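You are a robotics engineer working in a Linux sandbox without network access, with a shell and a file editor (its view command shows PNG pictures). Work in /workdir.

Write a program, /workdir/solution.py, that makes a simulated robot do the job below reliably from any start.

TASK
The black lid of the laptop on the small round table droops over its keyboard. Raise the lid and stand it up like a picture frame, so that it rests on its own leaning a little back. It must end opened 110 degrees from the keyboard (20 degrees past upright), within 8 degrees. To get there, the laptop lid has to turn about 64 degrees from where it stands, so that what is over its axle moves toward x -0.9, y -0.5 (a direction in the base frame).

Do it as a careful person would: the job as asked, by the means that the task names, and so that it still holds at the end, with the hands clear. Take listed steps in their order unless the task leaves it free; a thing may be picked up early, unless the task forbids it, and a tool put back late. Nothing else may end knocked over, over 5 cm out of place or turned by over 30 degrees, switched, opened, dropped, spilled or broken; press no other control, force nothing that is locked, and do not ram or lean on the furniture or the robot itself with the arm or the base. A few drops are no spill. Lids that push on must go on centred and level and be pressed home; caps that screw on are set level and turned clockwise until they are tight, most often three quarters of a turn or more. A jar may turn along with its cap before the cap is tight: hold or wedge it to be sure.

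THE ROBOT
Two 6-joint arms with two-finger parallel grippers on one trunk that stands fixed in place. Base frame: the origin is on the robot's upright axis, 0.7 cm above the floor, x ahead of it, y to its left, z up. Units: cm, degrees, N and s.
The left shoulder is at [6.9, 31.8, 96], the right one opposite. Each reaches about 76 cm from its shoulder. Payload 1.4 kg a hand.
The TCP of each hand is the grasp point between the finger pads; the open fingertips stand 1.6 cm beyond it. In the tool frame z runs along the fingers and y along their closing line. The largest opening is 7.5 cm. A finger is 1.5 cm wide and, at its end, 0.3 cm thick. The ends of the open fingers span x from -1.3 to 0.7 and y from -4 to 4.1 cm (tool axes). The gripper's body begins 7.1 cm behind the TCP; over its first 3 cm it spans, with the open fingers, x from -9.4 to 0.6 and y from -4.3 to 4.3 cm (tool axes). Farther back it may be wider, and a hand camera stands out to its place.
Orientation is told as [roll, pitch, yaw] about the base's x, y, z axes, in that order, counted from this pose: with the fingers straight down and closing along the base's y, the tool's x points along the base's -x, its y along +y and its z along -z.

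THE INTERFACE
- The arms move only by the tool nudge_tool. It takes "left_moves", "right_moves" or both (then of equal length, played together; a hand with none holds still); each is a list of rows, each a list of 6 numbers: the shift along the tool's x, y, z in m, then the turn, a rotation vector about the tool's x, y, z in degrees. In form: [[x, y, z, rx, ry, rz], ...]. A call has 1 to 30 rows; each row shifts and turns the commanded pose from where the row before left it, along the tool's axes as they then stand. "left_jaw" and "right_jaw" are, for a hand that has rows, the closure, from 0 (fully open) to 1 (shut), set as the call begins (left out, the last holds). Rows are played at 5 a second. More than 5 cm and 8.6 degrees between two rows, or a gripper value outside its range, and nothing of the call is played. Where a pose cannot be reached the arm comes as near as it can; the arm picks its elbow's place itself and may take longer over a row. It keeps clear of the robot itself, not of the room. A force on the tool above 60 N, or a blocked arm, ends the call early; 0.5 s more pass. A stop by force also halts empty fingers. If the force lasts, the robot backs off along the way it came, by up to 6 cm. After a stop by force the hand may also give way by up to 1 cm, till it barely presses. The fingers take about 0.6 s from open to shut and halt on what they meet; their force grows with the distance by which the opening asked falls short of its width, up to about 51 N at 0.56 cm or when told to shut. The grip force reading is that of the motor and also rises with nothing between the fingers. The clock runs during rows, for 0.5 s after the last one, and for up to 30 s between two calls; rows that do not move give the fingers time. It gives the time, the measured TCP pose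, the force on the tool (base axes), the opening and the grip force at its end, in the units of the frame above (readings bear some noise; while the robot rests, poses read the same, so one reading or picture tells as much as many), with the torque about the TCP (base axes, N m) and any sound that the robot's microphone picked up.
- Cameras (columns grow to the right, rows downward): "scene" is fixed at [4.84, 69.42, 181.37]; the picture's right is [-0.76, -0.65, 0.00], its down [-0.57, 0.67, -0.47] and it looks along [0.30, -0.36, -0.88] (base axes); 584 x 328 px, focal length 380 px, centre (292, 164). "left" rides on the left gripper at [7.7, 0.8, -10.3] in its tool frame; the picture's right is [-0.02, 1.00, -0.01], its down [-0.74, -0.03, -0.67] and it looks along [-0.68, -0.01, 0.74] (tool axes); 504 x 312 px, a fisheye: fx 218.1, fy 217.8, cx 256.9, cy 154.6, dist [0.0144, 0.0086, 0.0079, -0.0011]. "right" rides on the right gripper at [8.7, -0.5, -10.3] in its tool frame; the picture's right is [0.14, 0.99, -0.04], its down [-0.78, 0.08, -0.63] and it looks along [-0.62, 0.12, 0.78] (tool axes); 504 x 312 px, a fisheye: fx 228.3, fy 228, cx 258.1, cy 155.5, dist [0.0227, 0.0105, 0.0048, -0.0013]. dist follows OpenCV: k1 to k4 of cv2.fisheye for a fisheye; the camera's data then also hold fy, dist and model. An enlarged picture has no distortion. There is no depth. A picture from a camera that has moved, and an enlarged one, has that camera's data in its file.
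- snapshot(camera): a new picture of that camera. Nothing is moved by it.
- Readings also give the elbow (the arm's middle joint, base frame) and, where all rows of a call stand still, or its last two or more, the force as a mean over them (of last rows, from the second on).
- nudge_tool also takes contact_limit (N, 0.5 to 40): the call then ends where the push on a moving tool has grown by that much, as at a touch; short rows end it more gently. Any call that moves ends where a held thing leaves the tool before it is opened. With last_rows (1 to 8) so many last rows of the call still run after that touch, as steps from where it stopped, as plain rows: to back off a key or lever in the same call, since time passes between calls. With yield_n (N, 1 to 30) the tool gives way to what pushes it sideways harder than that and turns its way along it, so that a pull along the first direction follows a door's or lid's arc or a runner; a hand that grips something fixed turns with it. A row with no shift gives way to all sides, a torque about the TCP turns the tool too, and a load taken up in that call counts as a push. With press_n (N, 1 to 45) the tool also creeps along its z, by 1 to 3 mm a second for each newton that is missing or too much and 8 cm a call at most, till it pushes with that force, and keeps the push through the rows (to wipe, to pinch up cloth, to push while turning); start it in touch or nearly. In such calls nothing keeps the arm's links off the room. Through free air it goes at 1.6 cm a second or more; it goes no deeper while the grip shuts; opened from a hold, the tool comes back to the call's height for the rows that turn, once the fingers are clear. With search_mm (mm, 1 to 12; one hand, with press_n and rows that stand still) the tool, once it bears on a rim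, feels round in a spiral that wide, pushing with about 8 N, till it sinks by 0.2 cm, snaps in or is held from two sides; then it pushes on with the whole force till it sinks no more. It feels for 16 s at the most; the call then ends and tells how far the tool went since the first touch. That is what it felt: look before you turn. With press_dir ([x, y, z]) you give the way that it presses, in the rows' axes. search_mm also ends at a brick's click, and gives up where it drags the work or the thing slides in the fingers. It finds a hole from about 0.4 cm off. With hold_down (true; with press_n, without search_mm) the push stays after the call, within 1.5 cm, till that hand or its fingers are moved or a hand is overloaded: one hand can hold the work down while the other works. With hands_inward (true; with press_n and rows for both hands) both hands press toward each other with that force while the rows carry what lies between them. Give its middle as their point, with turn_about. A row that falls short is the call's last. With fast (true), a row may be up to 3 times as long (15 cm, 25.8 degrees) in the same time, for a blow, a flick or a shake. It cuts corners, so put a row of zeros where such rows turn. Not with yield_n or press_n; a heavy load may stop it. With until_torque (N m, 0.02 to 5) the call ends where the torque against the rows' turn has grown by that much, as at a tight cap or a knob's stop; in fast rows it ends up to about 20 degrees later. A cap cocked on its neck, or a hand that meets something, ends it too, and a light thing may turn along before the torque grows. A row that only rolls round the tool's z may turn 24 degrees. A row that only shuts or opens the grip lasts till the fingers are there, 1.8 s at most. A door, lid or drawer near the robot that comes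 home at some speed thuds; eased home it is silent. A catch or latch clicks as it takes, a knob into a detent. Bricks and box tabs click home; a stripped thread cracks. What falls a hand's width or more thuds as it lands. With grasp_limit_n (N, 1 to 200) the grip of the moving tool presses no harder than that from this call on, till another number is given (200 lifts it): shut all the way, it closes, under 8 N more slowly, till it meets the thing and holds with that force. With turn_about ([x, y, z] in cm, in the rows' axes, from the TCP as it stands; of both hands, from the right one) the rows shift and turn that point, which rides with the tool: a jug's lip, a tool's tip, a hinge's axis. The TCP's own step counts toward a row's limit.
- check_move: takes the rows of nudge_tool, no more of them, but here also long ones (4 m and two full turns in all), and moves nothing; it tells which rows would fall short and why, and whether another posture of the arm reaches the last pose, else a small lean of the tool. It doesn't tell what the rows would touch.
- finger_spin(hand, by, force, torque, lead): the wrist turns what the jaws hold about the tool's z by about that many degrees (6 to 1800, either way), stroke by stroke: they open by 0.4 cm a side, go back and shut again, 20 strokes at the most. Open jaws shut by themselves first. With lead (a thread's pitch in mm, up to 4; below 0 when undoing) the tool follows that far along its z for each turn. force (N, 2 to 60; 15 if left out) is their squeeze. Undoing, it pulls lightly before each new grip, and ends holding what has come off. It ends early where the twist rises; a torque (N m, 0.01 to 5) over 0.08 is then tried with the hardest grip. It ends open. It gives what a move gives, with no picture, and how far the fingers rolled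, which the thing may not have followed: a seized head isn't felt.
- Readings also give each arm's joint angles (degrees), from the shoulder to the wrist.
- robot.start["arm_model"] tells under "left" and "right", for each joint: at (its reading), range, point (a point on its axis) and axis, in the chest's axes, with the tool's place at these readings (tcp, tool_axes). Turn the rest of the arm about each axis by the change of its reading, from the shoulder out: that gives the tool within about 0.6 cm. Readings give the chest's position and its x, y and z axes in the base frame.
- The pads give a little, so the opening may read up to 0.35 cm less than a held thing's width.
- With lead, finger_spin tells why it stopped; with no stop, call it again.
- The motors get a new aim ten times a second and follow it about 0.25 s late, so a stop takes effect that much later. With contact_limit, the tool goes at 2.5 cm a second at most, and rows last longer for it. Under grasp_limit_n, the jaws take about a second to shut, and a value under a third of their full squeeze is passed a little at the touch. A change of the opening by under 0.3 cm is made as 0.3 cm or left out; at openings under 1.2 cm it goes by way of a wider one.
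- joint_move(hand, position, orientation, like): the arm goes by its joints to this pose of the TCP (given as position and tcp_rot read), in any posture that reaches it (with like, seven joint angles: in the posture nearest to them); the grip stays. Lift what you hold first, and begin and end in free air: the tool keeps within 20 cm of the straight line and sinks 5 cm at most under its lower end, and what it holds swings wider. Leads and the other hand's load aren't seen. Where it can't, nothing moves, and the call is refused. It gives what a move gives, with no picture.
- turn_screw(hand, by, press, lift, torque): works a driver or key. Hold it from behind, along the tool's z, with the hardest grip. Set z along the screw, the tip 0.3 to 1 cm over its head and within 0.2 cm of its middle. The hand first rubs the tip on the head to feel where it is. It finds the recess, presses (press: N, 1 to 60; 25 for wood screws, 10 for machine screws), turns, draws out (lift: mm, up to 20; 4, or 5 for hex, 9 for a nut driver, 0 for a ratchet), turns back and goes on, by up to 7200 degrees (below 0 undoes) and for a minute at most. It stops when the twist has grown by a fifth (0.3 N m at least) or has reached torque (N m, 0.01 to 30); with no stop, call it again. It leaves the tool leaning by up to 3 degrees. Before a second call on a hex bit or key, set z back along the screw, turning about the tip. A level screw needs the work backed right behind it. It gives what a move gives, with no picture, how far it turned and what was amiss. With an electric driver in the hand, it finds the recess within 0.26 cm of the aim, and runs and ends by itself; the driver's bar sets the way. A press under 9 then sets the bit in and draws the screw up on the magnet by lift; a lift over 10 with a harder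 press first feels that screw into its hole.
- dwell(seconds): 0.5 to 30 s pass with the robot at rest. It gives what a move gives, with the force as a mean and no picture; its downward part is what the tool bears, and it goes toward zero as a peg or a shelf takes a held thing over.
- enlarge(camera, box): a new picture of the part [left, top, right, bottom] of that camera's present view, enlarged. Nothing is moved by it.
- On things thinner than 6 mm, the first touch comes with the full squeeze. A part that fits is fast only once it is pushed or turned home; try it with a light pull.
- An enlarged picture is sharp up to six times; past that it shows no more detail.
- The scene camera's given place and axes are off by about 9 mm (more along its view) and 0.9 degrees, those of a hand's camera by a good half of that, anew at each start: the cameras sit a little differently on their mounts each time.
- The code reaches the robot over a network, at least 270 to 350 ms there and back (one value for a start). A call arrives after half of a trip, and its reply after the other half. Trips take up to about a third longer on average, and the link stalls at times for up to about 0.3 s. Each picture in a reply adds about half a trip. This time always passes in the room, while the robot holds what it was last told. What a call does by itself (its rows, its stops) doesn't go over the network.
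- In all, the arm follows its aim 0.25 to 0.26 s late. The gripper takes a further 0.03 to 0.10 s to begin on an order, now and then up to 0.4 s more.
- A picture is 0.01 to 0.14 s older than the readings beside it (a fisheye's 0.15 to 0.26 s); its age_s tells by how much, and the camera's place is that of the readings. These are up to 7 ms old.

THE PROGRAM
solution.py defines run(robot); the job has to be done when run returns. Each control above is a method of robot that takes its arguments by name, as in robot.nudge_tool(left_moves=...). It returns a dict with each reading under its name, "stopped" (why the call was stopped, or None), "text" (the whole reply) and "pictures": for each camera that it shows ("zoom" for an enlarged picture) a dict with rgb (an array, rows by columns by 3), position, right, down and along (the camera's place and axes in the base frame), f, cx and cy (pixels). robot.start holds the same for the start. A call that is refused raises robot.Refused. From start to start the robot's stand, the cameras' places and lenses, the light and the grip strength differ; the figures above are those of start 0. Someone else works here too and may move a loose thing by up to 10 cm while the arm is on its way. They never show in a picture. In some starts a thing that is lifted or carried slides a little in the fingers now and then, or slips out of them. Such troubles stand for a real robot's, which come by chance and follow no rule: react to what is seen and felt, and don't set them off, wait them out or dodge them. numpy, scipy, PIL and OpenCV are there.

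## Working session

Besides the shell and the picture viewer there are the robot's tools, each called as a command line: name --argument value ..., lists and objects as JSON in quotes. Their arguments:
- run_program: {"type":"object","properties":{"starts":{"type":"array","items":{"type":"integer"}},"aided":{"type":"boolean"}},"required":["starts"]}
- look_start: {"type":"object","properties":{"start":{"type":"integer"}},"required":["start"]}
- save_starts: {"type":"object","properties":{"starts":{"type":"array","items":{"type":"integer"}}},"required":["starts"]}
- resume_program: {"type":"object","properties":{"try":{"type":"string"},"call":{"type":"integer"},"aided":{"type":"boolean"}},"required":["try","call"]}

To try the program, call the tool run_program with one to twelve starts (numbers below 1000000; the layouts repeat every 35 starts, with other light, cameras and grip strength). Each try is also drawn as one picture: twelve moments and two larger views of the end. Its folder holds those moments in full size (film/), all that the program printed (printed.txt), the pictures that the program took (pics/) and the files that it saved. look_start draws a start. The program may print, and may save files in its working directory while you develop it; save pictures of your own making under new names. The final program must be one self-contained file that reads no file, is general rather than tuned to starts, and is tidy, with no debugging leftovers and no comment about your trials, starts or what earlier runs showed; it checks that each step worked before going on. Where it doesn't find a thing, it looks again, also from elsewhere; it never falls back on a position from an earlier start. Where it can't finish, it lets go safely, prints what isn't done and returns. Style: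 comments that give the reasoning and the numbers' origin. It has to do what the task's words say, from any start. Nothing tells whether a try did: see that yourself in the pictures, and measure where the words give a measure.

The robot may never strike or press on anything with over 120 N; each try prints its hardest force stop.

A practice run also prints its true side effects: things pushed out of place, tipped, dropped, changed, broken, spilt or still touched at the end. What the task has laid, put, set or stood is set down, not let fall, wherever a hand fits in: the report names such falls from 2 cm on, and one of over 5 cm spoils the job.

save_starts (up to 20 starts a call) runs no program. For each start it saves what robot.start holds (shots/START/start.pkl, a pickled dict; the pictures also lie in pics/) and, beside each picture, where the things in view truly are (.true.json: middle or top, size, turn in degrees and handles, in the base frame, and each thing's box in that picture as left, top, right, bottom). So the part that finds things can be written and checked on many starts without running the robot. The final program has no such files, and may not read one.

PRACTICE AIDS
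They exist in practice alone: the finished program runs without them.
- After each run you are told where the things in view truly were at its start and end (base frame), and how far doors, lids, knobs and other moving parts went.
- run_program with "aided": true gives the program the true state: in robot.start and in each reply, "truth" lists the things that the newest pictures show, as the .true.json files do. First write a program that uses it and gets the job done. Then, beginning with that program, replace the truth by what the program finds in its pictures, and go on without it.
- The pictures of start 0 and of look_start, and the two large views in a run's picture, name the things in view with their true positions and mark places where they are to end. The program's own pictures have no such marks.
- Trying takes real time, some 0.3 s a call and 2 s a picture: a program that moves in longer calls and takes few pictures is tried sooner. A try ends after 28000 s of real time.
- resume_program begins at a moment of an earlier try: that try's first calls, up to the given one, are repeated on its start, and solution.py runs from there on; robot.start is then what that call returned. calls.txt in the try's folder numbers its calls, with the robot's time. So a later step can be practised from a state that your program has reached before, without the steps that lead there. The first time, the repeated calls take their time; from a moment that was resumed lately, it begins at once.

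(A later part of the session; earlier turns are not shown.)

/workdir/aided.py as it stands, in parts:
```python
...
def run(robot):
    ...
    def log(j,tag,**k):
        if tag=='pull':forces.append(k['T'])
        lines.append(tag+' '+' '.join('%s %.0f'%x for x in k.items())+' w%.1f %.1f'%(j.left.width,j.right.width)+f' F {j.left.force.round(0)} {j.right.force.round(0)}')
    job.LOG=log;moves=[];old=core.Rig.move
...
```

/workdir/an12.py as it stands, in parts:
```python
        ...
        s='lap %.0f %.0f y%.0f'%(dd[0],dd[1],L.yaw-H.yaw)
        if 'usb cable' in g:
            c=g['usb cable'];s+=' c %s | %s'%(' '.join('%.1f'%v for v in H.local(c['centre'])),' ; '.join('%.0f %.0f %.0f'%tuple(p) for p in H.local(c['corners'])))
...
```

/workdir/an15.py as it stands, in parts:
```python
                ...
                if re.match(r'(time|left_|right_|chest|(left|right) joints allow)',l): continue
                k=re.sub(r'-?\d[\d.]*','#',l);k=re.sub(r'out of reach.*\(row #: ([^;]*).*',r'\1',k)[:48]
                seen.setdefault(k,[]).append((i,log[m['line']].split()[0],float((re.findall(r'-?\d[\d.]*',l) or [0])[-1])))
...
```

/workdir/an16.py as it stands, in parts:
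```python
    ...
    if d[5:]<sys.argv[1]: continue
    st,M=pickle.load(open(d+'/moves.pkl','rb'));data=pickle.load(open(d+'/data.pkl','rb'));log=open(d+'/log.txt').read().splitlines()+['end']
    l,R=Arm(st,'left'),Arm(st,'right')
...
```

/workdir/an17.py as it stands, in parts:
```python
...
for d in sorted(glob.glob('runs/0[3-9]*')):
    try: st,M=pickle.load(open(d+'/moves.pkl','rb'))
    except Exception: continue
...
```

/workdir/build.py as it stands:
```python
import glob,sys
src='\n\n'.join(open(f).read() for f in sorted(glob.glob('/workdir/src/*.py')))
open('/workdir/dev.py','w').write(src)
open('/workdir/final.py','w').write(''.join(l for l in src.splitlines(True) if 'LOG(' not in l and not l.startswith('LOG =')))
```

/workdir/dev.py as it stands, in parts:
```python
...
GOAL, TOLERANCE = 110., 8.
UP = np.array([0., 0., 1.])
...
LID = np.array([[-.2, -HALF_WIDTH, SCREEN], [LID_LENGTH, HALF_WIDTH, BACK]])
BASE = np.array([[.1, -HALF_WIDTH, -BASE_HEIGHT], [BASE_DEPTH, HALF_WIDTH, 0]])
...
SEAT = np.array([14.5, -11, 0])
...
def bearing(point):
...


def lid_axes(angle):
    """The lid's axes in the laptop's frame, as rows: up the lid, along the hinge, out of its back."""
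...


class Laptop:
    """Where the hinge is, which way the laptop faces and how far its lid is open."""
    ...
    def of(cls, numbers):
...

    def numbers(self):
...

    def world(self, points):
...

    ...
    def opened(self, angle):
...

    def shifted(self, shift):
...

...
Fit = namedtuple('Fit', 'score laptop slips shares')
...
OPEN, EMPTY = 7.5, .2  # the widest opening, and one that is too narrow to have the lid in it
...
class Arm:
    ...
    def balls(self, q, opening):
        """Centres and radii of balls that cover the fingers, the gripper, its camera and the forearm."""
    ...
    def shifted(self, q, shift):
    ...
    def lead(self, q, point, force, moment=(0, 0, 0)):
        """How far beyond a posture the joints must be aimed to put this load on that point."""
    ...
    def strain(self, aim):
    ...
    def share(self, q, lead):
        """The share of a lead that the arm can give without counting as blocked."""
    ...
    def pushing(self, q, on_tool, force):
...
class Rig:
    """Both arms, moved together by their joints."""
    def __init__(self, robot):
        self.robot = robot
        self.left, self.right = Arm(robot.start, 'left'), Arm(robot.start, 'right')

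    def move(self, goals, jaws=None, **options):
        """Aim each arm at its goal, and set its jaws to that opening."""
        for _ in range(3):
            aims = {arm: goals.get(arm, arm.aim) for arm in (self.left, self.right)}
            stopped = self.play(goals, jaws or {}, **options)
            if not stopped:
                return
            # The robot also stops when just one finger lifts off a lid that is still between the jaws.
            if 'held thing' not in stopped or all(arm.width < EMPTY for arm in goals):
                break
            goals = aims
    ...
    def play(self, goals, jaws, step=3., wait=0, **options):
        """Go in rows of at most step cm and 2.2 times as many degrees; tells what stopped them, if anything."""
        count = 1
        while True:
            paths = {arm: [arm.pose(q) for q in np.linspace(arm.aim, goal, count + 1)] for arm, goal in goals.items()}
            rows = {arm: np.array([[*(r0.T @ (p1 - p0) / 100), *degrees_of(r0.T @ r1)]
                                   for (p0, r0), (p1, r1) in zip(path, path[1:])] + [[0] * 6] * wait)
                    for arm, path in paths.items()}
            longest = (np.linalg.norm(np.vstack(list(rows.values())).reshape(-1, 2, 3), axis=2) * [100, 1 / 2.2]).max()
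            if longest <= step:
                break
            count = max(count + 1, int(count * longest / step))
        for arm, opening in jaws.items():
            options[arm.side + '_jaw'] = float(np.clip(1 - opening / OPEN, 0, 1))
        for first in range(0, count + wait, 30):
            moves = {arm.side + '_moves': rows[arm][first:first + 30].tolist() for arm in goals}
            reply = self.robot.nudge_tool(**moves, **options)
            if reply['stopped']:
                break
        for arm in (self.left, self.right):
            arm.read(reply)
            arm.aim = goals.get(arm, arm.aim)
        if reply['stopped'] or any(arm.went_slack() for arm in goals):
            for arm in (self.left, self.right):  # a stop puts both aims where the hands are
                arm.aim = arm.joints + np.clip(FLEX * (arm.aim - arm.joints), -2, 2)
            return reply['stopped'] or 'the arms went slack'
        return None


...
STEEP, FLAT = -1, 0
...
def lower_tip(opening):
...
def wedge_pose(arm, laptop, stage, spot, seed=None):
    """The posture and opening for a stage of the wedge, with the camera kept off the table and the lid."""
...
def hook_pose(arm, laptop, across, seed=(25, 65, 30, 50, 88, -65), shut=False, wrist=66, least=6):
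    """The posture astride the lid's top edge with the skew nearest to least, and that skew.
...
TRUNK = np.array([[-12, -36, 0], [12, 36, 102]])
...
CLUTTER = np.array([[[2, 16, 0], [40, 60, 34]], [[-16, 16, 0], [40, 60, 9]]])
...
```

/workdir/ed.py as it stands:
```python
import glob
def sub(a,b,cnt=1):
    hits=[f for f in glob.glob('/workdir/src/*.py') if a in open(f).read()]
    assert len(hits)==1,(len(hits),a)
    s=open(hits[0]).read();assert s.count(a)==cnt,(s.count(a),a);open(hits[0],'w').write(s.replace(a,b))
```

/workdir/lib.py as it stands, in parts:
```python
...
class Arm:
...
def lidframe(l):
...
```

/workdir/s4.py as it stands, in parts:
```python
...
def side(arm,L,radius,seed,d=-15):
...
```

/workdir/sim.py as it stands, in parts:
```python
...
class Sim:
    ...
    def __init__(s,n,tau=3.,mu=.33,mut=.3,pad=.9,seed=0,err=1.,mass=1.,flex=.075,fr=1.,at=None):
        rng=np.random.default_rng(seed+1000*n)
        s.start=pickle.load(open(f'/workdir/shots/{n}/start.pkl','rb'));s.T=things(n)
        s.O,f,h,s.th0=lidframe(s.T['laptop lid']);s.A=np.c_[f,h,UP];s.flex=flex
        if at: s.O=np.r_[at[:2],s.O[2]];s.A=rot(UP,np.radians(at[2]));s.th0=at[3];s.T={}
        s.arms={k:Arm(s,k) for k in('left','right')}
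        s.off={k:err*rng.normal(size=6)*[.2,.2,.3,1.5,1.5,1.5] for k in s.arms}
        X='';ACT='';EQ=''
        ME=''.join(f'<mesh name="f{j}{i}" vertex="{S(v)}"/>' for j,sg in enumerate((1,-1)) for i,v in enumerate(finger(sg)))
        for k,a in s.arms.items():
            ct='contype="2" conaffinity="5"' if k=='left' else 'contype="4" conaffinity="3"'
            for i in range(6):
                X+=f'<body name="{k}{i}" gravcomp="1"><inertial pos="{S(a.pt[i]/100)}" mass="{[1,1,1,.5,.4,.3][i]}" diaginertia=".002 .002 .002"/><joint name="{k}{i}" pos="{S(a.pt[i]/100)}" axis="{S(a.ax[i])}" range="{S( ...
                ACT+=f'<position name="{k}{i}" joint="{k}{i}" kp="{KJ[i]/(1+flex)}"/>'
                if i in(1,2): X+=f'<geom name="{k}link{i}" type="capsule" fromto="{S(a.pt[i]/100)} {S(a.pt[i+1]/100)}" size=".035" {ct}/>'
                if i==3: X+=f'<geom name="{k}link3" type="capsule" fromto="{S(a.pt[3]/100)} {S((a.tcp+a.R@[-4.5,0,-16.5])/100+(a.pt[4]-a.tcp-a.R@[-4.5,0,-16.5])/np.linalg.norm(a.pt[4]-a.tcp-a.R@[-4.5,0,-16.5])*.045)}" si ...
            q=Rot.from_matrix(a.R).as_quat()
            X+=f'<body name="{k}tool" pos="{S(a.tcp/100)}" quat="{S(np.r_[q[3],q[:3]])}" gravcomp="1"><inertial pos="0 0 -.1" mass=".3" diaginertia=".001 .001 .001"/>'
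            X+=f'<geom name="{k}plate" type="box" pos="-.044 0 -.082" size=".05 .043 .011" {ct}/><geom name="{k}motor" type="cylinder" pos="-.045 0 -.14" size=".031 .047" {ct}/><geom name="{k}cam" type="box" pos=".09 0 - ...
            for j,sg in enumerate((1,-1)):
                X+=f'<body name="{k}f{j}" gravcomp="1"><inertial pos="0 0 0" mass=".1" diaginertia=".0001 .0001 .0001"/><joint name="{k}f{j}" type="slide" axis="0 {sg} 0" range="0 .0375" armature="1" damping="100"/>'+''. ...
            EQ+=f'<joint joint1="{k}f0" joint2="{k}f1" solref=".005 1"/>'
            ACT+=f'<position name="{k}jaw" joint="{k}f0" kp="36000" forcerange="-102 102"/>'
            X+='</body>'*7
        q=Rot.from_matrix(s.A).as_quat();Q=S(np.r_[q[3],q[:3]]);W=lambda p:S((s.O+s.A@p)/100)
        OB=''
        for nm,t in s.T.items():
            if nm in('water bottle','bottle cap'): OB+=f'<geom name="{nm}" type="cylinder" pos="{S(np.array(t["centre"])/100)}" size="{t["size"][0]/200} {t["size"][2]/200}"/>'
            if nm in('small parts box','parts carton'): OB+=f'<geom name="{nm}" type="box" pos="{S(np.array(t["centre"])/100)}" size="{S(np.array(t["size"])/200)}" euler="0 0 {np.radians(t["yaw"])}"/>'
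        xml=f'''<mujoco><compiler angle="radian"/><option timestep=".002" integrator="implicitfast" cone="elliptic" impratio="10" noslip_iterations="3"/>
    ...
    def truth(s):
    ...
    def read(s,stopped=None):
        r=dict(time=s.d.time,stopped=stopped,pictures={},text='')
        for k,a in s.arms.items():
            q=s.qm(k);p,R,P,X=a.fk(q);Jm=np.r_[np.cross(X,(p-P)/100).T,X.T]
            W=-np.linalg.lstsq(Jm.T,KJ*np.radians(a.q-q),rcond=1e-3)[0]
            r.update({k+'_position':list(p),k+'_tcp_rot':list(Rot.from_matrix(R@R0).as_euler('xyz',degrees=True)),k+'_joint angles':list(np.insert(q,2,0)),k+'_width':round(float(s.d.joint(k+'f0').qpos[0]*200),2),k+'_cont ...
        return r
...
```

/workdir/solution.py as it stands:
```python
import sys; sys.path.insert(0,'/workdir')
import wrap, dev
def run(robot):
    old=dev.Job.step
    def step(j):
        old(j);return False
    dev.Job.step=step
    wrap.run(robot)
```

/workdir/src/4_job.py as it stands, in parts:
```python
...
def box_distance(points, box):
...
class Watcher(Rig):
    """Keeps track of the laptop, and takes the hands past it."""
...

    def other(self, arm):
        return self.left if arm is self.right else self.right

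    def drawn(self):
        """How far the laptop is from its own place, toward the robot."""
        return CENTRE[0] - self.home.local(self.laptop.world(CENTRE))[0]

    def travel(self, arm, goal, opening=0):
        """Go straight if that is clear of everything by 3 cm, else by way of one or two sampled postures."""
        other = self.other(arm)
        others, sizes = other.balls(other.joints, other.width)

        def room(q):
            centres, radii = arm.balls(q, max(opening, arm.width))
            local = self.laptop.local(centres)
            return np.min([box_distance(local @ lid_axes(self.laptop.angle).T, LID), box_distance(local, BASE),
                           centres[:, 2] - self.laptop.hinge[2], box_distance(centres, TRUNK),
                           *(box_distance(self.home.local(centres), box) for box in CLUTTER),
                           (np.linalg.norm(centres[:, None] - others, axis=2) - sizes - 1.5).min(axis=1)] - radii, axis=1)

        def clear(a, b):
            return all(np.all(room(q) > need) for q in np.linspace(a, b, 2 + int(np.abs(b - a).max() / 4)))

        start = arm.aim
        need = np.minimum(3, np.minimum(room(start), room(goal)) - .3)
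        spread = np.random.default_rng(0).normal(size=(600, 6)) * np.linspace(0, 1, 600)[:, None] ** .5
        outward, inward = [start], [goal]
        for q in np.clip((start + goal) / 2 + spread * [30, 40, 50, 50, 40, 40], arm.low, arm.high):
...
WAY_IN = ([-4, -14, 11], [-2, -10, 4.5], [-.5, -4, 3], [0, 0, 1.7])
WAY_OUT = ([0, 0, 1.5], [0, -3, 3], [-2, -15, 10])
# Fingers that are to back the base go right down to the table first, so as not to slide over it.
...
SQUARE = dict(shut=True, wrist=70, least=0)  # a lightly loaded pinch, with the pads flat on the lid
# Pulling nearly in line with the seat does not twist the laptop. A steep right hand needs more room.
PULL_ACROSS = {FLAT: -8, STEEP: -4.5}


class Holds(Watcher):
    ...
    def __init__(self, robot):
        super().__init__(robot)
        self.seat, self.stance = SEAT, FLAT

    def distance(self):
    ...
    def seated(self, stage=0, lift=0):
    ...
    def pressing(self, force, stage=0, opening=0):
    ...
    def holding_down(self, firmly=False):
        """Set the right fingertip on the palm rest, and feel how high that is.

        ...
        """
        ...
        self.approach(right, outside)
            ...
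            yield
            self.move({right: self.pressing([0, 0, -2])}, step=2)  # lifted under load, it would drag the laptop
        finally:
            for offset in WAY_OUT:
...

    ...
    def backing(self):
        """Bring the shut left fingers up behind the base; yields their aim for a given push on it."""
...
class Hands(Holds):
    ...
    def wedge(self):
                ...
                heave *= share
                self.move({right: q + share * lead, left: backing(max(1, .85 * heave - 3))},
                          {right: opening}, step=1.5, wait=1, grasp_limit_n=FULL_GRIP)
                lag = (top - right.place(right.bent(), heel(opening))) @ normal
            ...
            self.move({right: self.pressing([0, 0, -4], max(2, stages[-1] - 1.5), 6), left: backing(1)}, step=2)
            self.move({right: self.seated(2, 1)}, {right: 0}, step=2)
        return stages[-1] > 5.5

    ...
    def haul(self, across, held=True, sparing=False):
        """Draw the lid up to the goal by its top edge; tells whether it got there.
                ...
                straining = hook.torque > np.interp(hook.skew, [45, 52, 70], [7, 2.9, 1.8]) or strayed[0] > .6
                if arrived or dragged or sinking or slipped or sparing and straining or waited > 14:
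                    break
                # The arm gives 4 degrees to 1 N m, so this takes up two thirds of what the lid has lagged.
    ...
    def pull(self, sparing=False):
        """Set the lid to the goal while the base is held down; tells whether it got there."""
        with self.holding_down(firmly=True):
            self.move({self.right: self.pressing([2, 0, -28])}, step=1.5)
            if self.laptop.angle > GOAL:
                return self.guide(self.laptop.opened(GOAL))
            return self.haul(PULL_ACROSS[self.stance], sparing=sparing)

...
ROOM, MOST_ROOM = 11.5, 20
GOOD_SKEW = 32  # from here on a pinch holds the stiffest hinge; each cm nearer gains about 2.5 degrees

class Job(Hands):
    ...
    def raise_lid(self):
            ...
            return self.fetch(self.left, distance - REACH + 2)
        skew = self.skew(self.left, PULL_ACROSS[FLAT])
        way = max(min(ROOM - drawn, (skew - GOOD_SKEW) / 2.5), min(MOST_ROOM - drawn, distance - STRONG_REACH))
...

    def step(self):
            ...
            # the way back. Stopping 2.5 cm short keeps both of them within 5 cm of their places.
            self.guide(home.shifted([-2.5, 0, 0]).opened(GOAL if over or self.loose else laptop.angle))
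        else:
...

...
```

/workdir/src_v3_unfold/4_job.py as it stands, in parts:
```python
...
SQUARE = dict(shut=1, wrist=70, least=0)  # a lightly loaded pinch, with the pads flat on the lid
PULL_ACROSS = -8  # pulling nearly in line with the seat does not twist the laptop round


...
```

```bash
cd /workdir && cat > /tmp/e.py <<'EOF'
from ed import sub
sub("""        self.left, self.right = Arm(robot.start, 'left'), Arm(robot.start, 'right')
""","""        self.left, self.right = Arm(robot.start, 'left'), Arm(robot.start, 'right')
        self.leaning = False  # a link touched something in the last move

    def other(self, arm):
        return self.left if arm is self.right else self.right

    def clearance(self, arm, q, opening):
        \"\"\"How far the arm would be from the other one in this posture. They may touch from 4.5 cm down.\"\"\"
        other = self.other(arm)
        (centres, radii), (others, sizes) = arm.balls(q, opening), other.balls(other.joints, other.width)
        return (np.linalg.norm(centres[:, None] - others, axis=2) - sizes - radii[:, None]).min()
""")
sub("""    def other(self, arm):
        return self.left if arm is self.right else self.right

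    def drawn(self):""","    def drawn(self):")
sub("""        other = self.other(arm)
        others, sizes = other.balls(other.joints, other.width)

        def room(q):
            centres, radii = arm.balls(q, max(opening, arm.width))
            local = self.laptop.local(centres)
            return np.min([box_distance(local @ lid_axes(self.laptop.angle).T, LID), box_distance(local, BASE),
                           centres[:, 2] - self.laptop.hinge[2], box_distance(centres, TRUNK),
                           *(box_distance(self.home.local(centres), box) for box in CLUTTER),
                           (np.linalg.norm(centres[:, None] - others, axis=2) - sizes - 1.5).min(axis=1)] - radii, axis=1)
""","""        def room(q):
            centres, radii = arm.balls(q, max(opening, arm.width))
            local = self.laptop.local(centres)
            distances = [box_distance(local @ lid_axes(self.laptop.angle).T, LID), box_distance(local, BASE),
                         centres[:, 2] - self.laptop.hinge[2], box_distance(centres, TRUNK),
                         *(box_distance(self.home.local(centres), box) for box in CLUTTER)]
            return np.r_[(distances - radii).min(axis=1), self.clearance(arm, q, opening) - 2]
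""")
sub("""            arm.aim = goals.get(arm, arm.aim)
""","""            arm.aim = goals.get(arm, arm.aim)
        self.leaning = 'leant on' in reply['text']
""")
sub("""# Pulling nearly in line with the seat does not twist the laptop. A steep right hand needs more room.
PULL_ACROSS = {FLAT: -8, STEEP: -4.5}
""","""PULL_ACROSS = -8  # pulling nearly in line with the seat does not twist the laptop
""")
sub("PULL_ACROSS[FLAT]","PULL_ACROSS")
sub("        self.seat, self.stance = SEAT, FLAT\n","        self.seat, self.stance, self.elbow_room = SEAT, FLAT, 5.3\n")
sub('''        with self.holding_down(firmly=True):
''','''        def roomy(across):  # the left hand must pass the right arm all along the lid's arc
            arc = (hook_pose(self.left, self.laptop.opened(angle), across) for angle in np.linspace(self.laptop.angle, GOAL + 4, 5))
            return all(self.clearance(self.left, q, OPEN if skew > 40 else 3) > self.elbow_room for q, skew in arc)

        with self.holding_down(firmly=True):
''')
sub("self.haul(PULL_ACROSS[self.stance], sparing=sparing)","self.haul(next(filter(roomy, range(PULL_ACROSS, 6)), 6), sparing=sparing)")
sub("""                if arrived or dragged or sinking or slipped or sparing and straining or waited > 14:
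""","""                self.elbow_room += 2 * self.leaning
                if arrived or dragged or sinking or slipped or self.leaning or sparing and straining or waited > 14:
""")
# wedge
sub("""                self.move({right: q + share * lead, left: backing(max(1, .85 * heave - 3))},
""","""                aim, spare = q + share * lead, right.lead(q, tip, -.5 * heave * UP)  # what is left stops it rearing
                self.move({right: aim + right.share(aim, spare) * spare, left: backing(max(1, .85 * heave - 3))},
""")
sub("""            self.move({right: self.seated(2, 1)}, {right: 0}, step=2)
""","""            for opening in (min(opening, 3), 0):  # the fingers shut only once they are above the cable
                self.move({right: self.seated(1.5, 3.5)}, {right: opening}, step=2, wait=2)
""")
sub("""            self.move({right: self.pressing([0, 0, -2])}, step=2)  # lifted under load, it would drag the laptop
""","""            if right.strain(right.aim) > 6:  # lifted under load, the tip would drag the laptop
                self.move({right: self.pressing([0, 0, -2])}, step=2)
""")
sub("WAY_OUT = ([0, 0, 1.5], [0, -3, 3], [-2, -15, 10])","# It leaves straight up, out of the cable's loop. A rising hand stays about 1.3 cm below its aim.\nWAY_OUT = ([0, 0, 3], [0, -3, 4], [-2, -15, 10])")
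sub("home.shifted([-2.5, 0, 0])","home.shifted(BACK_TO)")
sub("GOOD_SKEW = 32","BACK_TO = [-2.8, 1, 0]\nGOOD_SKEW = 32")
EOF
PYTHONPATH=. python /tmp/e.py && python build.py && grep -n "stopped" sim.py | head; cat > wrap.py <<'EOF'
import sys; sys.path.insert(0,'/workdir')
import pickle, time, numpy as np, dev
from lib import truth, lidframe
BLIND=False
def lap(t):
    O,f,h,th=lidframe(t);return dev.Laptop(O,dev.bearing(f),th)
def run(robot):
    data=[];lines=[];short=[];forces=[];moves=[];snaps=[];first={};errs=[];shares=[];now={};tilts=[]
    def note(r):
        for k,n in(('cable','usb cable'),('lid','laptop lid')):
            if truth(r,n): now[k]=truth(r,n);first.setdefault(k,now[k]);now[k+'t']=r['time']
        now['t']=r['time']
        if truth(r,'laptop lid'):
            L=lap(now['lid']);tilts.append(dev.bearing(L.local(now['lid']['handles'][0])[::2])-L.angle);first.setdefault('tilt',tilts[-1])
    class Spy:
        def __getattr__(s,n): return getattr(robot,n)
        def nudge_tool(s,**kw):
            r=robot.nudge_tool(**kw);note(r);moves[-1]['calls'].append((kw,{k:v for k,v in r.items() if k not in('pictures','truth')}|dict(cable=truth(r,'usb cable'),lid=truth(r,'laptop lid'))));return r
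        def snapshot(s,**kw):
            r=robot.snapshot(**kw);snaps.append(r);r.setdefault('time',now.get('t',0));note(r);return r
    def state(L):
        first.setdefault('L',L);H=first['L'];d=H.local(L.world(dev.CENTRE))-dev.CENTRE
        s=f'{L.angle:.0f}({d[0]:.0f} {d[1]:.0f}){L.yaw-H.yaw:.0f}'
        if now.get('cablet')==now.get('t'):
            c=H.local(now['cable']['centre'])-H.local(first['cable']['centre'])
            if np.linalg.norm(c)>.7: s+='c[%.0f %.0f %.0f]'%tuple(c)
        s=s.replace('-0','0')
        if s!=now.get('s'):
            t=max(tilts or [first['tilt']])-first['tilt'];tilts.clear();short.append(s+('^%.0f'%t if t>2.5 else '')+'|')
        now['s']=s;return s
    def log(j,tag,**k):
        if tag=='sight':
            fit=k['fit'];T=lap(now['lid']) if now.get('lidt')==now.get('t') else None
            data.append(dict(pics={c:p for r in snaps for c,p in r['pictures'].items()},true=T and T.numbers(),near=j.laptop.numbers(),home=j.home.numbers(),fit=fit.laptop.numbers(),slips=fit.slips,shares=fit.shares,views={c:(v.pivot,v.slip,v.doubt) for c,v in k['views'].items()},things=[r.get('truth') for r in snaps]))
            snaps.clear();L=T or fit.laptop;s=state(L)
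            e=np.r_[L.local(fit.laptop.hinge),(fit.laptop.numbers()-L.numbers())[3:]]
            if len(data)>1: errs.append(e)
            shares.append(max(fit.shares[1:]))
            lines.append(f'sight {s} err {e.round(1)} shares {np.round(fit.shares,2)}')
            return
        if tag=='pull':forces.append(k['T'])
        lines.append(tag+' '+' '.join('%s %.0f'%x for x in k.items())+' w%.1f %.1f'%(j.left.width,j.right.width)+f' F {j.left.force.round(0)} {j.right.force.round(0)}')
    dev.LOG=log;old=dev.Rig.move;rng=np.random.default_rng(1)
    def sight(j,arms,anew=False,real=dev.Watcher.sight):
        if anew or not BLIND or now.get('blind') is False: return real(j,arms,anew)
        if 'blind' not in now:
            for c in('right','left','scene'):
                r=j.robot.snapshot(camera=c);now['blind']=bool(truth(r,'usb cable') and truth(r,'laptop lid'))
                if now['blind']: break
            else: del now['blind'];return real(j,arms,anew)
        L=dev.Laptop.of(lap(now['lid']).numbers()+data[1]['fit']-data[1]['true']+rng.normal(size=5)*[.15,.15,0,.3,.5])
        log(j,'sight',fit=dev.Fit(0,L,[],[1,1,1]),views={});return L
    dev.Watcher.sight=sight
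    def move(self,goals,*a,**k):
        moves.append(dict(before={x.side:(x.aim.copy(),x.joints.copy()) for x in(self.left,self.right)},goals={x.side:q for x,q in goals.items()},calls=[],line=len(lines)));return old(self,goals,*a,**k)
    dev.Rig.move=move
    for nm in('wedge','drag','pull','guide','haul'):
        def wrap(j,*a,f=getattr(dev.Hands,nm),nm=nm,**k):
            if nm=='haul' and k.get('held',True): short.append('%+.0f '%a[0]);return f(j,*a,**k)
            short.append((nm[0].upper() if nm!='drag' else ('D' if k.get('held') else a[0].side[0].upper())+'%+.0f'%a[2])+' '*(nm!='pull'));return f(j,*a,**k)
        setattr(dev.Hands,nm,wrap)
    t=time.process_time()
    try: dev.run(Spy())
    finally:
        pickle.dump((({k:v for k,v in robot.start.items() if k!='pictures'}),moves),open('moves.pkl','wb'));pickle.dump(data,open('data.pkl','wb'))
        open('log.txt','w').write('\n'.join(lines)+'\n');H=first['L'];tail=''
        if 'cable' in first: tail=' cable at %.0f'%H.local(first['cable']['centre'])[0]
        if now.get('cablet')==now.get('t'): tail+=' end %.1f %.1f %.1f'%tuple(H.local(now['cable']['centre'])-H.local(first['cable']['centre']))
        lean=sum('leant' in c[1]['text'] or 'out of reach' in c[1]['text'] for m in moves for c in m['calls'])
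        print('T%.0f'%np.median(forces or [0]),''.join(short),'err',' '.join('%.1f'%x for x in np.abs(errs).max(axis=0)),'sh %.2f'%min(shares)+tail,*(['LEAN',lean] if lean else []))
EOF
sed 's/^BLIND=False/BLIND=True/' wrap.py > solution.py
```

```text
93:    def read(s,stopped=None):
94:        r=dict(time=s.d.time,stopped=stopped,pictures={},text='')
125:                    s.play(G,.1);s.play({},.5);return s.read(f'stopped ({k} hand): the arm was blocked')
```

```bash
cd /workdir && cat > /tmp/e.py <<'EOF'
from ed import sub
sub("""            self.move({right: self.pressing([0, 0, -4], max(2, stages[-1] - 1.5), 6), left: backing(1)}, step=2)
            for opening in (min(opening, 3), 0):  # the fingers shut only once they are above the cable
""","""            q, opening = wedge_pose(right, laptop, min(stages[-1] - .2, 3.8), self.seat, q)
            self.move({right: right.pushing(q, lower_tip(opening), -4 * UP), left: backing(1)}, {right: opening}, step=2)
            for opening in (opening, 0):  # the fingers shut only once they are above the cable
""")
sub("""    def pressing(self, force, stage=0, opening=0):
        return self.right.pushing(self.seated(stage), lower_tip(opening), self.laptop.axes @ force)""","""    def pressing(self, force):
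        return self.right.pushing(self.seated(), lower_tip(0), self.laptop.axes @ force)""")
EOF
PYTHONPATH=. python /tmp/e.py && python build.py && timeout 560 python try2.py "[R(n,0) for n in (1,3,4,7,10,12)]" | cut -c1-200
```

```text
ok 1,0 t4.1 p0.68 m0.23 |W 63(-0 0)-1|D+2 63(-7 -0)3|D-4 63(-13 -1)1|P 111(-13 -1)3|G 111(-4 0)-2|G 111(-3 0)-2| tilt 4 lid>small parts box:4 
ok 3,0 t3.4 p0.66 m0.26 |W 61(0 -0)0|D+0 61(-7 -1)5|P 63(-7 -1)7|D-4 63(-11 -1)3|P 111(-11 -1)4|G 111(-1 1)0| tilt 0  
ok 4,0 t1.3 p0.69 m0.61 |W 70(-0 -0)-0|P 113(-0 -0)-0| tilt 0  
ok 7,0 t1.6 p0.49 m0.57 |L+0 46(-4 -0)-2|L+0 47(-11 -1)-2|L+1 47(-17 -0)-2|P 112(-17 -0)-1|G 107(-5 2)-1|G 105(-4 1)-1| tilt 2 lid>small parts box:12 
ok 10,0 t2.7 p0.68 m0.29 |W 63(-0 0)-1|P 65(-0 0)-1|D-4 66(-12 -1)-0|P 114(-12 -1)-0|G 114(-3 1)-1| tilt 6  
ok 12,0 t3 p0.4 m0.4 |W 64(-0 -0)-0|D+0 64(-7 -1)3|D-4 64(-11 -2)2|P 110(-11 -2)2|G 110(-2 1)1| tilt 4 lid>small parts box:10 
```

```bash
cd /workdir && sed -i 's/BACK_TO = \[-2.8, 1, 0\]/BACK_TO = [-2.8, .6, 0]/' src/4_job.py && python build.py
```

```text
(no output)
```

run_program --starts '[70,73,75,78,80,81,82,83,84,85,86,89]' --aided true

```text
start 70: the program ran to its end; ended at 235 s after 145 calls; force stops 0; side effects: none; picture: runs/049_start70/film.png
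truly, at the start (base frame, cm): laptop lid middle [54.3, 36.7, 83.3], turned to 46.4 degrees (shut 0.0, open 130.0); parts carton middle [35.3, 61.0, 78.2], turned 170.0 degrees; parts box lid middle [34.1, 50.2, 78.0], turned 127.0 degrees; small parts box middle [34.1, 50.2, 75.7], turned 127.0 degrees; water bottle middle [49.2, 60.5, 86.9], turned 95.0 degrees; bottle cap middle [49.2, 60.5, 101.8], turned 95.0 degrees; small screwdriver middle [23.1, 29.1, 74.0], turned -65.0 degrees; supplies carton middle [66.2, -37.1, 60.9], turned 131.0 degrees
truly, at the end (base frame, cm): laptop lid middle [41.3, 30.2, 85.2], turned to 110.1 degrees (shut 0.0, open 130.0); bottle cap middle [49.2, 60.5, 101.8], turned 95.0 degrees; parts box lid middle [34.1, 50.2, 78.0], turned 127.0 degrees; laptop cable plug middle [59.9, 22.1, 74.1], turned -154.0 degrees; adapter lead middle [63.2, 16.5, 73.9]; water bottle middle [49.2, 60.5, 86.9], turned 95.0 degrees
truly, parts that move: laptop lid turns from 0 (shut) to 130 (open) degrees: 46.4 at the start, 45.5 to 110.4 on the way, 110.1 at the end
Done: the lid stands at 110 degrees.
T8 46(0 0)0|L+0 46(-5 0)-4c[-2 -2 0]|L+1 46(-13 0)-4|L+2 46(-13 0)-4c[-5 -3 0]|46(-16 1)-5|P46(-16 1)-5c[-6 -4 0]|-8 110(-16 1)-6|G 110(-3 0)-3| err 0.6 0.9 0.9 1.0 1.8 sh 0.88 cable at 20

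start 73: the program ran to its end; ended at 578 s after 329 calls; force stops 0; side effects: none; picture: runs/049_start73/film.png
truly, at the start (base frame, cm): laptop lid middle [58.7, -4.1, 85.5], turned to 60.4 degrees (shut 0.0, open 130.0); parts carton middle [57.6, 28.2, 78.8], turned 101.0 degrees; parts box lid middle [56.1, 18.8, 78.7], turned 89.0 degrees; adapter lead middle [58.3, -26.2, 74.3]; small parts box middle [56.1, 18.8, 76.4], turned 89.0 degrees; laptop cable plug middle [58.2, -20.1, 74.8], turned 164.0 degrees; usb adapter middle [62.6, -29.4, 71.1], turned 6.0 degrees; small screwdriver middle [34.7, -2.1, 74.8], turned 104.0 degrees; small screwdriver middle [27.8, 4.3, 74.8], turned -59.0 degrees; water bottle middle [71.2, 16.3, 87.6], turned 93.0 degrees; usb cable middle [69.6, -17.1, 74.9]; bottle cap middle [71.2, 16.3, 102.5], turned 93.0 degrees; laptop middle [64.9, -5.9, 74.8], turned 164.0 degrees
truly, at the end (base frame, cm): laptop lid middle [47.7, 0.6, 85.9], turned to 110.3 degrees (shut 0.0, open 130.0); bottle cap middle [71.2, 16.3, 102.5], turned 93.0 degrees; adapter lead middle [56.1, -24.2, 75.0]; laptop cable plug middle [56.5, -17.8, 74.8], turned 165.0 degrees; usb adapter middle [59.5, -29.6, 72.9], turned 28.0 degrees; parts box lid middle [56.1, 18.8, 78.7], turned 89.0 degrees; water bottle middle [71.2, 16.3, 87.6], turned 93.0 degrees; usb cable middle [70.6, -18.6, 74.6]
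truly, parts that move: laptop lid turns from 0 (shut) to 130 (open) degrees: 60.4 at the start, 57.5 to 110.6 on the way, 110.3 at the end
Done: the lid stands at 111 degrees.
T36 60(0 0)0|W D+0 60(-1 0)2|D+0 58(-2 0)4c[1 0 0]|P-4 60(-2 0)4c[1 0 0]|D-2 59(-4 0)5c[1 -1 0]|D-2 58(-4 0)5c[1 -1 0]|P-4 111(-4 0)5|G 110(-2 2)1c[1 -1 0]| err 1.8 0.5 0.4 0.7 1.1 sh 0.87 cable at 19 end 1.4 -1.2 -0.3

start 75: the program ran to its end; ended at 297 s after 167 calls; force stops 0; side effects: none; picture: runs/049_start75/film.png
truly, at the start (base frame, cm): laptop lid middle [58.7, 5.0, 84.9], turned to 51.5 degrees (shut 0.0, open 130.0); parts carton middle [47.8, 35.6, 78.8], turned 116.0 degrees; parts box lid middle [51.5, 26.9, 79.0], turned 126.0 degrees; small parts box middle [51.5, 26.9, 76.8], turned 126.0 degrees; small screwdriver middle [26.5, 17.1, 75.1], turned -46.0 degrees; water bottle middle [67.0, 28.9, 88.0], turned 143.0 degrees; adapter lead middle [60.7, -16.6, 74.6]; small screwdriver middle [31.8, 4.7, 75.1], turned 44.0 degrees; bottle cap middle [67.0, 28.9, 102.8], turned 143.0 degrees; laptop middle [63.6, 4.6, 75.1], turned 175.0 degrees; supplies carton middle [28.4, -63.0, 62.0], turned 98.0 degrees
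truly, at the end (base frame, cm): laptop lid middle [45.4, 6.7, 86.2], turned to 109.8 degrees (shut 0.0, open 130.0); bottle cap middle [67.0, 28.9, 102.8], turned 143.0 degrees; adapter lead middle [58.2, -15.9, 75.1]; laptop cable plug middle [57.7, -9.5, 75.2], turned 177.0 degrees; parts box lid middle [51.5, 26.9, 79.0], turned 126.0 degrees; usb adapter middle [61.3, -20.7, 71.8], turned 15.0 degrees; water bottle middle [67.0, 28.9, 88.0], turned 143.0 degrees
truly, parts that move: laptop lid turns from 0 (shut) to 130 (open) degrees: 51.5 at the start, 51.2 to 110 on the way, 109.8 at the end
Done: the lid stands at 111 degrees.
T36 52(0 0)0|W 60(0 0)-2^7|60(0 0)-2c[3 -2 -2]|D-4 60(-11 -1)3|P60(-11 -1)3c[-1 -4 -1]|-4 110(-12 -1)4|G 110(-2 1)2| err 0.8 0.3 0.7 0.5 1.3 sh 0.85 cable at 22

start 78: the program ran to its end; ended at 291 s after 162 calls; force stops 0; side effects: none; picture: runs/049_start78/film.png
truly, at the start (base frame, cm): laptop lid middle [62.9, -11.0, 85.1], turned to 50.5 degrees (shut 0.0, open 130.0); laptop cable plug middle [60.7, -26.5, 75.5], turned 164.0 degrees; adapter lead middle [60.8, -32.6, 75.0]; small screwdriver middle [39.6, -6.1, 75.4], turned 140.0 degrees; parts carton middle [62.7, 21.1, 79.6], turned 75.0 degrees; parts box lid middle [60.1, 11.9, 79.4], turned 77.0 degrees; small parts box middle [60.1, 11.9, 77.1], turned 77.0 degrees; usb adapter middle [64.8, -35.9, 71.4], turned 6.0 degrees; small screwdriver middle [34.8, 1.3, 75.4], turned -67.0 degrees; laptop middle [67.5, -12.3, 75.5], turned 164.0 degrees; water bottle middle [75.0, 11.0, 88.3], turned 54.0 degrees; usb cable middle [77.4, -24.0, 74.4]; bottle cap middle [75.0, 11.0, 103.1], turned 54.0 degrees
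truly, at the end (base frame, cm): laptop lid middle [49.7, -5.6, 86.2], turned to 114.3 degrees (shut 0.0, open 130.0); bottle cap middle [75.0, 11.0, 103.1], turned 54.0 degrees; adapter lead middle [58.0, -30.9, 75.6]; laptop cable plug middle [58.5, -24.5, 75.5], turned 163.0 degrees; usb adapter middle [61.5, -36.1, 73.3], turned 27.0 degrees; parts box lid middle [60.1, 11.9, 79.4], turned 77.0 degrees
truly, parts that move: laptop lid turns from 0 (shut) to 130 (open) degrees: 50.5 at the start, 50.1 to 114.5 on the way, 114.3 at the end
Done: the lid stands at 115 degrees.
T25 50(0 0)0|W 67(0 0)0|D+0 68(-6 0)7|P68(-6 0)7c[-1 -1 0]|-2 114(-6 0)7|G 114(-2 1)-1| err 1.3 0.7 0.4 0.9 1.4 sh 0.83 cable at 24

start 80: the program ran to its end; ended at 192 s after 102 calls; force stops 0; side effects: none; picture: runs/049_start80/film.png
truly, at the start (base frame, cm): laptop lid middle [63.5, 1.9, 84.4], turned to 51.0 degrees (shut 0.0, open 130.0); parts carton middle [53.9, 34.1, 78.6], turned 126.0 degrees; parts box lid middle [56.4, 24.5, 78.6], turned 101.0 degrees; small parts box middle [56.4, 24.5, 76.3], turned 101.0 degrees; small screwdriver middle [31.6, 15.4, 74.5], turned -86.0 degrees; adapter lead middle [65.2, -19.7, 74.2]; small screwdriver middle [38.2, 3.6, 74.5], turned 146.0 degrees; water bottle middle [72.3, 26.3, 87.5], turned 123.0 degrees; bottle cap middle [72.3, 26.3, 102.3], turned 123.0 degrees; laptop middle [68.3, 1.4, 74.6], turned 174.0 degrees
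truly, at the end (base frame, cm): laptop lid middle [52.5, 2.9, 85.5], turned to 113.0 degrees (shut 0.0, open 130.0); bottle cap middle [72.3, 26.3, 102.3], turned 123.0 degrees; laptop cable plug middle [64.9, -13.6, 74.7], turned 175.0 degrees; adapter lead middle [65.8, -19.7, 74.1]; parts box lid middle [56.4, 24.5, 78.6], turned 101.0 degrees; water bottle middle [72.3, 26.3, 87.5], turned 123.0 degrees; laptop power key middle [61.9, 14.5, 75.5], slid to -0.0 (shut 0.0, open 0.1)
truly, parts that move: laptop lid turns from 0 (shut) to 130 (open) degrees: 51 at the start, 50.6 to 113 on the way, 113 at the end; laptop power key slides from 0 (shut) to 1 (open) mm: -0 at the start, -0 to -0 on the way, -0 at the end
Done: the lid stands at 113 degrees.
T27 51(0 0)0|W 69(1 0)1|P-8 113(0 0)1| err 0.8 0.2 0.1 0.3 1.0 sh 0.84 cable at 24

start 81: the program ran to its end; ended at 191 s after 103 calls; force stops 0; side effects: none; picture: runs/049_start81/film.png
truly, at the start (base frame, cm): laptop lid middle [63.9, -3.4, 84.4], turned to 45.7 degrees (shut 0.0, open 130.0); parts carton middle [55.0, 29.8, 78.9], turned 55.0 degrees; parts box lid middle [58.9, 20.5, 79.2], turned 106.0 degrees; small parts box middle [58.9, 20.5, 76.9], turned 106.0 degrees; adapter lead middle [61.3, -24.8, 74.9]; small screwdriver middle [34.3, 7.3, 75.3], turned -111.0 degrees; small screwdriver middle [34.2, -6.1, 75.3], turned 101.0 degrees; usb adapter middle [65.6, -28.1, 71.6], turned 8.0 degrees; water bottle middle [76.8, 16.6, 88.1], turned 136.0 degrees; laptop middle [67.7, -4.5, 75.3], turned 165.0 degrees; bottle cap middle [76.8, 16.6, 103.0], turned 136.0 degrees; usb cable middle [76.6, -14.4, 74.8]
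truly, at the end (base frame, cm): laptop lid middle [53.0, -0.2, 86.1], turned to 113.2 degrees (shut 0.0, open 130.0); bottle cap middle [76.8, 16.6, 103.0], turned 136.0 degrees; laptop cable plug middle [62.2, -18.8, 75.3], turned 165.0 degrees; adapter lead middle [61.9, -24.9, 74.8]; parts box lid middle [58.9, 20.5, 79.2], turned 106.0 degrees; water bottle middle [76.8, 16.6, 88.1], turned 136.0 degrees
truly, parts that move: laptop lid turns from 0 (shut) to 130 (open) degrees: 45.7 at the start, 45.3 to 113.2 on the way, 113.2 at the end
Done: the lid stands at 112 degrees.
T15 46(0 0)0|W 71(0 0)0|P-7 113(1 0)-1| err 0.3 0.2 0.2 0.5 0.9 sh 0.85 cable at 23

start 82: the program ran to its end; ended at 449 s after 252 calls; force stops 0; side effects: none; picture: runs/049_start82/film.png
truly, at the start (base frame, cm): laptop lid middle [63.2, -3.7, 85.3], turned to 62.1 degrees (shut 0.0, open 130.0); parts carton middle [60.1, 29.1, 78.1], turned 84.0 degrees; parts box lid middle [58.9, 18.2, 78.3], turned 109.0 degrees; small screwdriver middle [33.4, 11.7, 74.3], turned -48.0 degrees; small parts box middle [58.9, 18.2, 76.0], turned 109.0 degrees; adapter lead middle [65.4, -25.7, 74.0]; small screwdriver middle [39.8, -2.2, 74.3], turned 116.0 degrees; laptop cable plug middle [64.7, -19.7, 74.4], turned 170.0 degrees; water bottle middle [70.2, 20.7, 87.2], turned 85.0 degrees; bottle cap middle [70.2, 20.7, 102.1], turned 85.0 degrees; usb adapter middle [70.0, -28.5, 70.8], turned 13.0 degrees; laptop middle [69.8, -4.8, 74.4], turned 170.0 degrees
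truly, at the end (base frame, cm): laptop lid middle [50.6, -1.2, 85.4], turned to 111.4 degrees (shut 0.0, open 130.0); bottle cap middle [70.2, 20.7, 102.1], turned 85.0 degrees; water bottle middle [70.2, 20.7, 87.2], turned 85.0 degrees; adapter lead middle [60.0, -25.7, 74.1]; parts box lid middle [58.5, 18.8, 78.3], turned 103.0 degrees; laptop cable plug middle [59.9, -19.4, 74.4], turned 166.0 degrees; small parts box middle [58.5, 18.8, 76.0], turned 103.0 degrees
truly, parts that move: laptop lid turns from 0 (shut) to 130 (open) degrees: 62.1 at the start, 61.8 to 111.8 on the way, 111.4 at the end
Done: the lid stands at 112 degrees.
T14 62(0 0)0|W 69(0 0)1|P-8 84(1 0)2|84(1 0)2c[1 0 0]|D-4 84(-5 0)3|P84(-5 0)3c[0 -1 -1]|-4 111(-5 0)3|G 111(-3 0)-5|G 111(-4 -1)-5|G 111(-3 0)-4|G 111(-4 -1)-4| err 1.0 0.9 0.6 1.3 1.1 sh 0.81 cable at 23 LEAN 1

start 83: the program ran to its end; ended at 184 s after 96 calls; force stops 0; side effects: none; picture: runs/049_start83/film.png
truly, at the start (base frame, cm): laptop lid middle [60.2, 0.1, 84.8], turned to 60.0 degrees (shut 0.0, open 130.0); parts carton middle [54.8, 32.0, 78.4], turned 108.0 degrees; parts box lid middle [54.7, 22.8, 78.0], turned 103.0 degrees; small parts box middle [54.7, 22.8, 75.8], turned 103.0 degrees; small screwdriver middle [29.1, 13.0, 74.1], turned -37.0 degrees; adapter lead middle [62.5, -21.8, 73.7]; water bottle middle [70.2, 20.5, 87.0], turned 47.0 degrees; small screwdriver middle [33.7, 1.0, 74.1], turned 66.0 degrees; bottle cap middle [70.2, 20.5, 101.8], turned 47.0 degrees; laptop middle [66.4, -0.8, 74.1], turned 172.0 degrees; usb cable middle [76.9, -10.6, 73.4]
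truly, at the end (base frame, cm): laptop lid middle [50.4, 1.5, 85.0], turned to 112.6 degrees (shut 0.0, open 130.0); bottle cap middle [70.2, 20.5, 101.8], turned 47.0 degrees; laptop cable plug middle [61.7, -15.8, 74.2], turned 172.0 degrees; adapter lead middle [62.6, -21.8, 73.7]; water bottle middle [70.2, 20.5, 87.0], turned 47.0 degrees; parts box lid middle [54.7, 22.8, 78.0], turned 103.0 degrees; usb adapter middle [67.2, -24.5, 70.4], turned 14.0 degrees
truly, parts that move: laptop lid turns from 0 (shut) to 130 (open) degrees: 60 at the start, 59.7 to 112.6 on the way, 112.6 at the end
Done: the lid stands at 113 degrees.
T20 60(0 0)0|W 66(0 0)0|P-8 113(0 0)0| err 0.7 0.2 0.3 0.5 1.0 sh 0.85 cable at 23

start 84: the program ran to its end; ended at 181 s after 97 calls; force stops 0; side effects: none; picture: runs/049_start84/film.png
truly, at the start (base frame, cm): laptop lid middle [61.4, -0.7, 85.6], turned to 57.7 degrees (shut 0.0, open 130.0); parts carton middle [56.5, 31.9, 79.2], turned 97.0 degrees; parts box lid middle [57.7, 21.9, 79.1], turned 110.0 degrees; small parts box middle [57.7, 21.9, 76.8], turned 110.0 degrees; adapter lead middle [61.5, -22.6, 74.7]; small screwdriver middle [33.7, 7.5, 75.0], turned -97.0 degrees; water bottle middle [69.2, 21.4, 88.0], turned 46.0 degrees; usb adapter middle [65.9, -25.7, 71.4], turned 9.0 degrees; small screwdriver middle [36.2, 1.1, 75.0], turned 103.0 degrees; bottle cap middle [69.2, 21.4, 102.8], turned 46.0 degrees; laptop middle [67.1, -2.0, 75.1], turned 167.0 degrees; usb cable middle [74.8, -12.6, 74.8]
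truly, at the end (base frame, cm): laptop lid middle [50.8, 1.8, 85.8], turned to 115.6 degrees (shut 0.0, open 130.0); bottle cap middle [69.2, 21.4, 102.8], turned 46.0 degrees; laptop cable plug middle [61.0, -16.5, 75.2], turned 167.0 degrees; adapter lead middle [61.4, -22.6, 74.7]; water bottle middle [69.2, 21.4, 88.0], turned 46.0 degrees; parts box lid middle [57.7, 21.9, 79.1], turned 110.0 degrees
truly, parts that move: laptop lid turns from 0 (shut) to 130 (open) degrees: 57.7 at the start, 57.4 to 115.6 on the way, 115.6 at the end
Done: the lid stands at 115 degrees.
T13 58(0 0)0|W 70(0 0)0|P-7 116(0 0)0| err 0.1 0.2 0.2 0.8 0.8 sh 0.80 cable at 21

start 85: the program ran to its end; ended at 391 s after 221 calls; force stops 0; side effects: none; picture: runs/049_start85/film.png
truly, at the start (base frame, cm): laptop lid middle [58.0, -0.4, 85.2], turned to 62.0 degrees (shut 0.0, open 130.0); parts box lid middle [53.9, 21.3, 78.3], turned 119.0 degrees; small parts box middle [53.9, 21.3, 76.0], turned 119.0 degrees; parts carton middle [60.7, 29.4, 78.3], turned 133.0 degrees; adapter lead middle [59.5, -22.4, 73.9]; small screwdriver middle [32.6, 9.7, 74.3], turned -18.0 degrees; water bottle middle [67.4, 21.5, 87.2], turned 129.0 degrees; bottle cap middle [67.4, 21.5, 102.1], turned 129.0 degrees; small screwdriver middle [33.2, -4.9, 74.3], turned 47.0 degrees; usb cable middle [72.1, -12.0, 74.1]; laptop middle [64.5, -1.7, 74.4], turned 169.0 degrees
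truly, at the end (base frame, cm): laptop lid middle [44.9, 2.2, 85.2], turned to 113.4 degrees (shut 0.0, open 130.0); bottle cap middle [67.4, 21.5, 102.1], turned 129.0 degrees; adapter lead middle [56.3, -21.7, 74.3]; laptop cable plug middle [56.1, -15.3, 74.4], turned 171.0 degrees; water bottle middle [67.4, 21.5, 87.2], turned 129.0 degrees; parts box lid middle [54.1, 21.9, 78.3], turned 120.0 degrees; usb adapter middle [59.4, -26.6, 71.0], turned 13.0 degrees; laptop middle [61.1, -0.4, 74.4], turned 171.0 degrees
truly, parts that move: laptop lid turns from 0 (shut) to 130 (open) degrees: 62 at the start, 61.7 to 113.4 on the way, 113.4 at the end
Done: the lid stands at 113 degrees.
T25 62(0 0)0|W 63(0 0)-3|P-5 63(-5 0)10c[1 -1 -1]|D-4 63(-12 -3)7|P63(-12 -3)7c[-1 -3 -1]|-3 113(-14 -3)13|G 113(-4 1)2|G 113(-3 1)2| err 1.0 0.8 0.7 1.7 1.6 sh 0.85 cable at 21

start 86: the program ran to its end; ended at 400 s after 227 calls; force stops 0; side effects: cable plug was pushed out of place; picture: runs/049_start86/film.png
truly, at the start (base frame, cm): laptop lid middle [63.4, -2.0, 84.5], turned to 61.0 degrees (shut 0.0, open 130.0); parts carton middle [55.9, 29.8, 78.0], turned 131.0 degrees; parts box lid middle [58.1, 19.6, 77.7], turned 104.0 degrees; small parts box middle [58.1, 19.6, 75.4], turned 104.0 degrees; small screwdriver middle [38.1, 11.0, 73.7], turned -33.0 degrees; small screwdriver middle [38.0, -2.8, 73.7], turned 144.0 degrees; adapter lead middle [65.8, -23.9, 73.3]; water bottle middle [75.8, 18.2, 86.6], turned 66.0 degrees; bottle cap middle [75.8, 18.2, 101.5], turned 66.0 degrees; usb cable middle [76.7, -14.4, 73.7]; laptop middle [69.8, -2.9, 73.8], turned 171.0 degrees
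truly, at the end (base frame, cm): laptop lid middle [51.0, 0.9, 84.8], turned to 111.4 degrees (shut 0.0, open 130.0); bottle cap middle [75.8, 18.2, 101.5], turned 66.0 degrees; adapter lead middle [62.3, -22.8, 73.8]; laptop cable plug middle [62.1, -16.3, 73.8], turned 172.0 degrees; parts box lid middle [58.7, 20.3, 77.7], turned 108.0 degrees; water bottle middle [75.8, 18.2, 86.6], turned 66.0 degrees; laptop power key middle [60.7, 11.9, 74.6], slid to -0.0 (shut 0.0, open 0.1); usb adapter middle [65.3, -28.0, 70.9], turned 18.0 degrees; small parts box middle [58.7, 20.3, 75.4], turned 108.0 degrees; parts carton middle [55.9, 29.8, 78.0], turned 131.0 degrees
truly, parts that move: laptop lid turns from 0 (shut) to 130 (open) degrees: 61 at the start, 60.3 to 111.5 on the way, 111.4 at the end; laptop power key slides from 0 (shut) to 1 (open) mm: -0 at the start, -0 to -0 on the way, -0 at the end
Done: the lid stands at 111 degrees.
T24 61(0 0)0|W 63(0 1)2|63(0 1)2c[1 0 0]|D+0 62(-7 -1)1|P62(-7 -1)1c[1 -1 -1]|-5 62(-6 -2)6|62(-6 -2)6c[2 -2 -2]|D-4 61(-12 -4)6|P61(-12 -4)6c[1 -3 -1]|-2 111(-12 -5)13|G 111(-3 1)1| err 1.7 0.4 1.0 0.8 1.3 sh 0.80 cable at 20

start 89: the program ran to its end; ended at 232 s after 141 calls; force stops 0; side effects: none; picture: runs/049_start89/film.png
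truly, at the start (base frame, cm): laptop lid middle [57.7, 36.9, 84.6], turned to 46.8 degrees (shut 0.0, open 130.0); parts carton middle [31.5, 57.4, 79.2], turned 143.0 degrees; parts box lid middle [39.3, 51.3, 79.3], turned 141.0 degrees; water bottle middle [51.2, 57.3, 88.2], turned 123.0 degrees; bottle cap middle [51.2, 57.3, 103.1], turned 123.0 degrees; supplies carton middle [68.7, -37.0, 62.2], turned 131.0 degrees; small screwdriver middle [22.8, 25.4, 75.3], turned 15.0 degrees
truly, at the end (base frame, cm): laptop lid middle [44.4, 30.5, 86.3], turned to 111.8 degrees (shut 0.0, open 130.0); bottle cap middle [51.2, 57.3, 103.1], turned 123.0 degrees; water bottle middle [51.2, 57.3, 88.2], turned 123.0 degrees; parts box lid middle [39.3, 51.3, 79.3], turned 141.0 degrees; laptop cable plug middle [63.6, 23.1, 75.4], turned -152.0 degrees; adapter lead middle [67.1, 17.6, 75.3]
truly, parts that move: laptop lid turns from 0 (shut) to 130 (open) degrees: 46.8 at the start, 44.9 to 115.4 on the way, 111.8 at the end
Done: the lid stands at 113 degrees.
T3 47(0 0)0|L+0 46(-6 0)-1|L+0 46(-6 0)-1c[-2 -3 0]|46(-13 -1)-1|L+0 46(-13 -1)-1c[-5 -5 0]|47(-19 -1)0|P47(-19 -1)0c[-8 -7 0]|-8 112(-19 -1)0|G 112(-3 1)1| err 0.7 0.7 0.3 1.5 1.0 sh 0.78 cable at 23
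```

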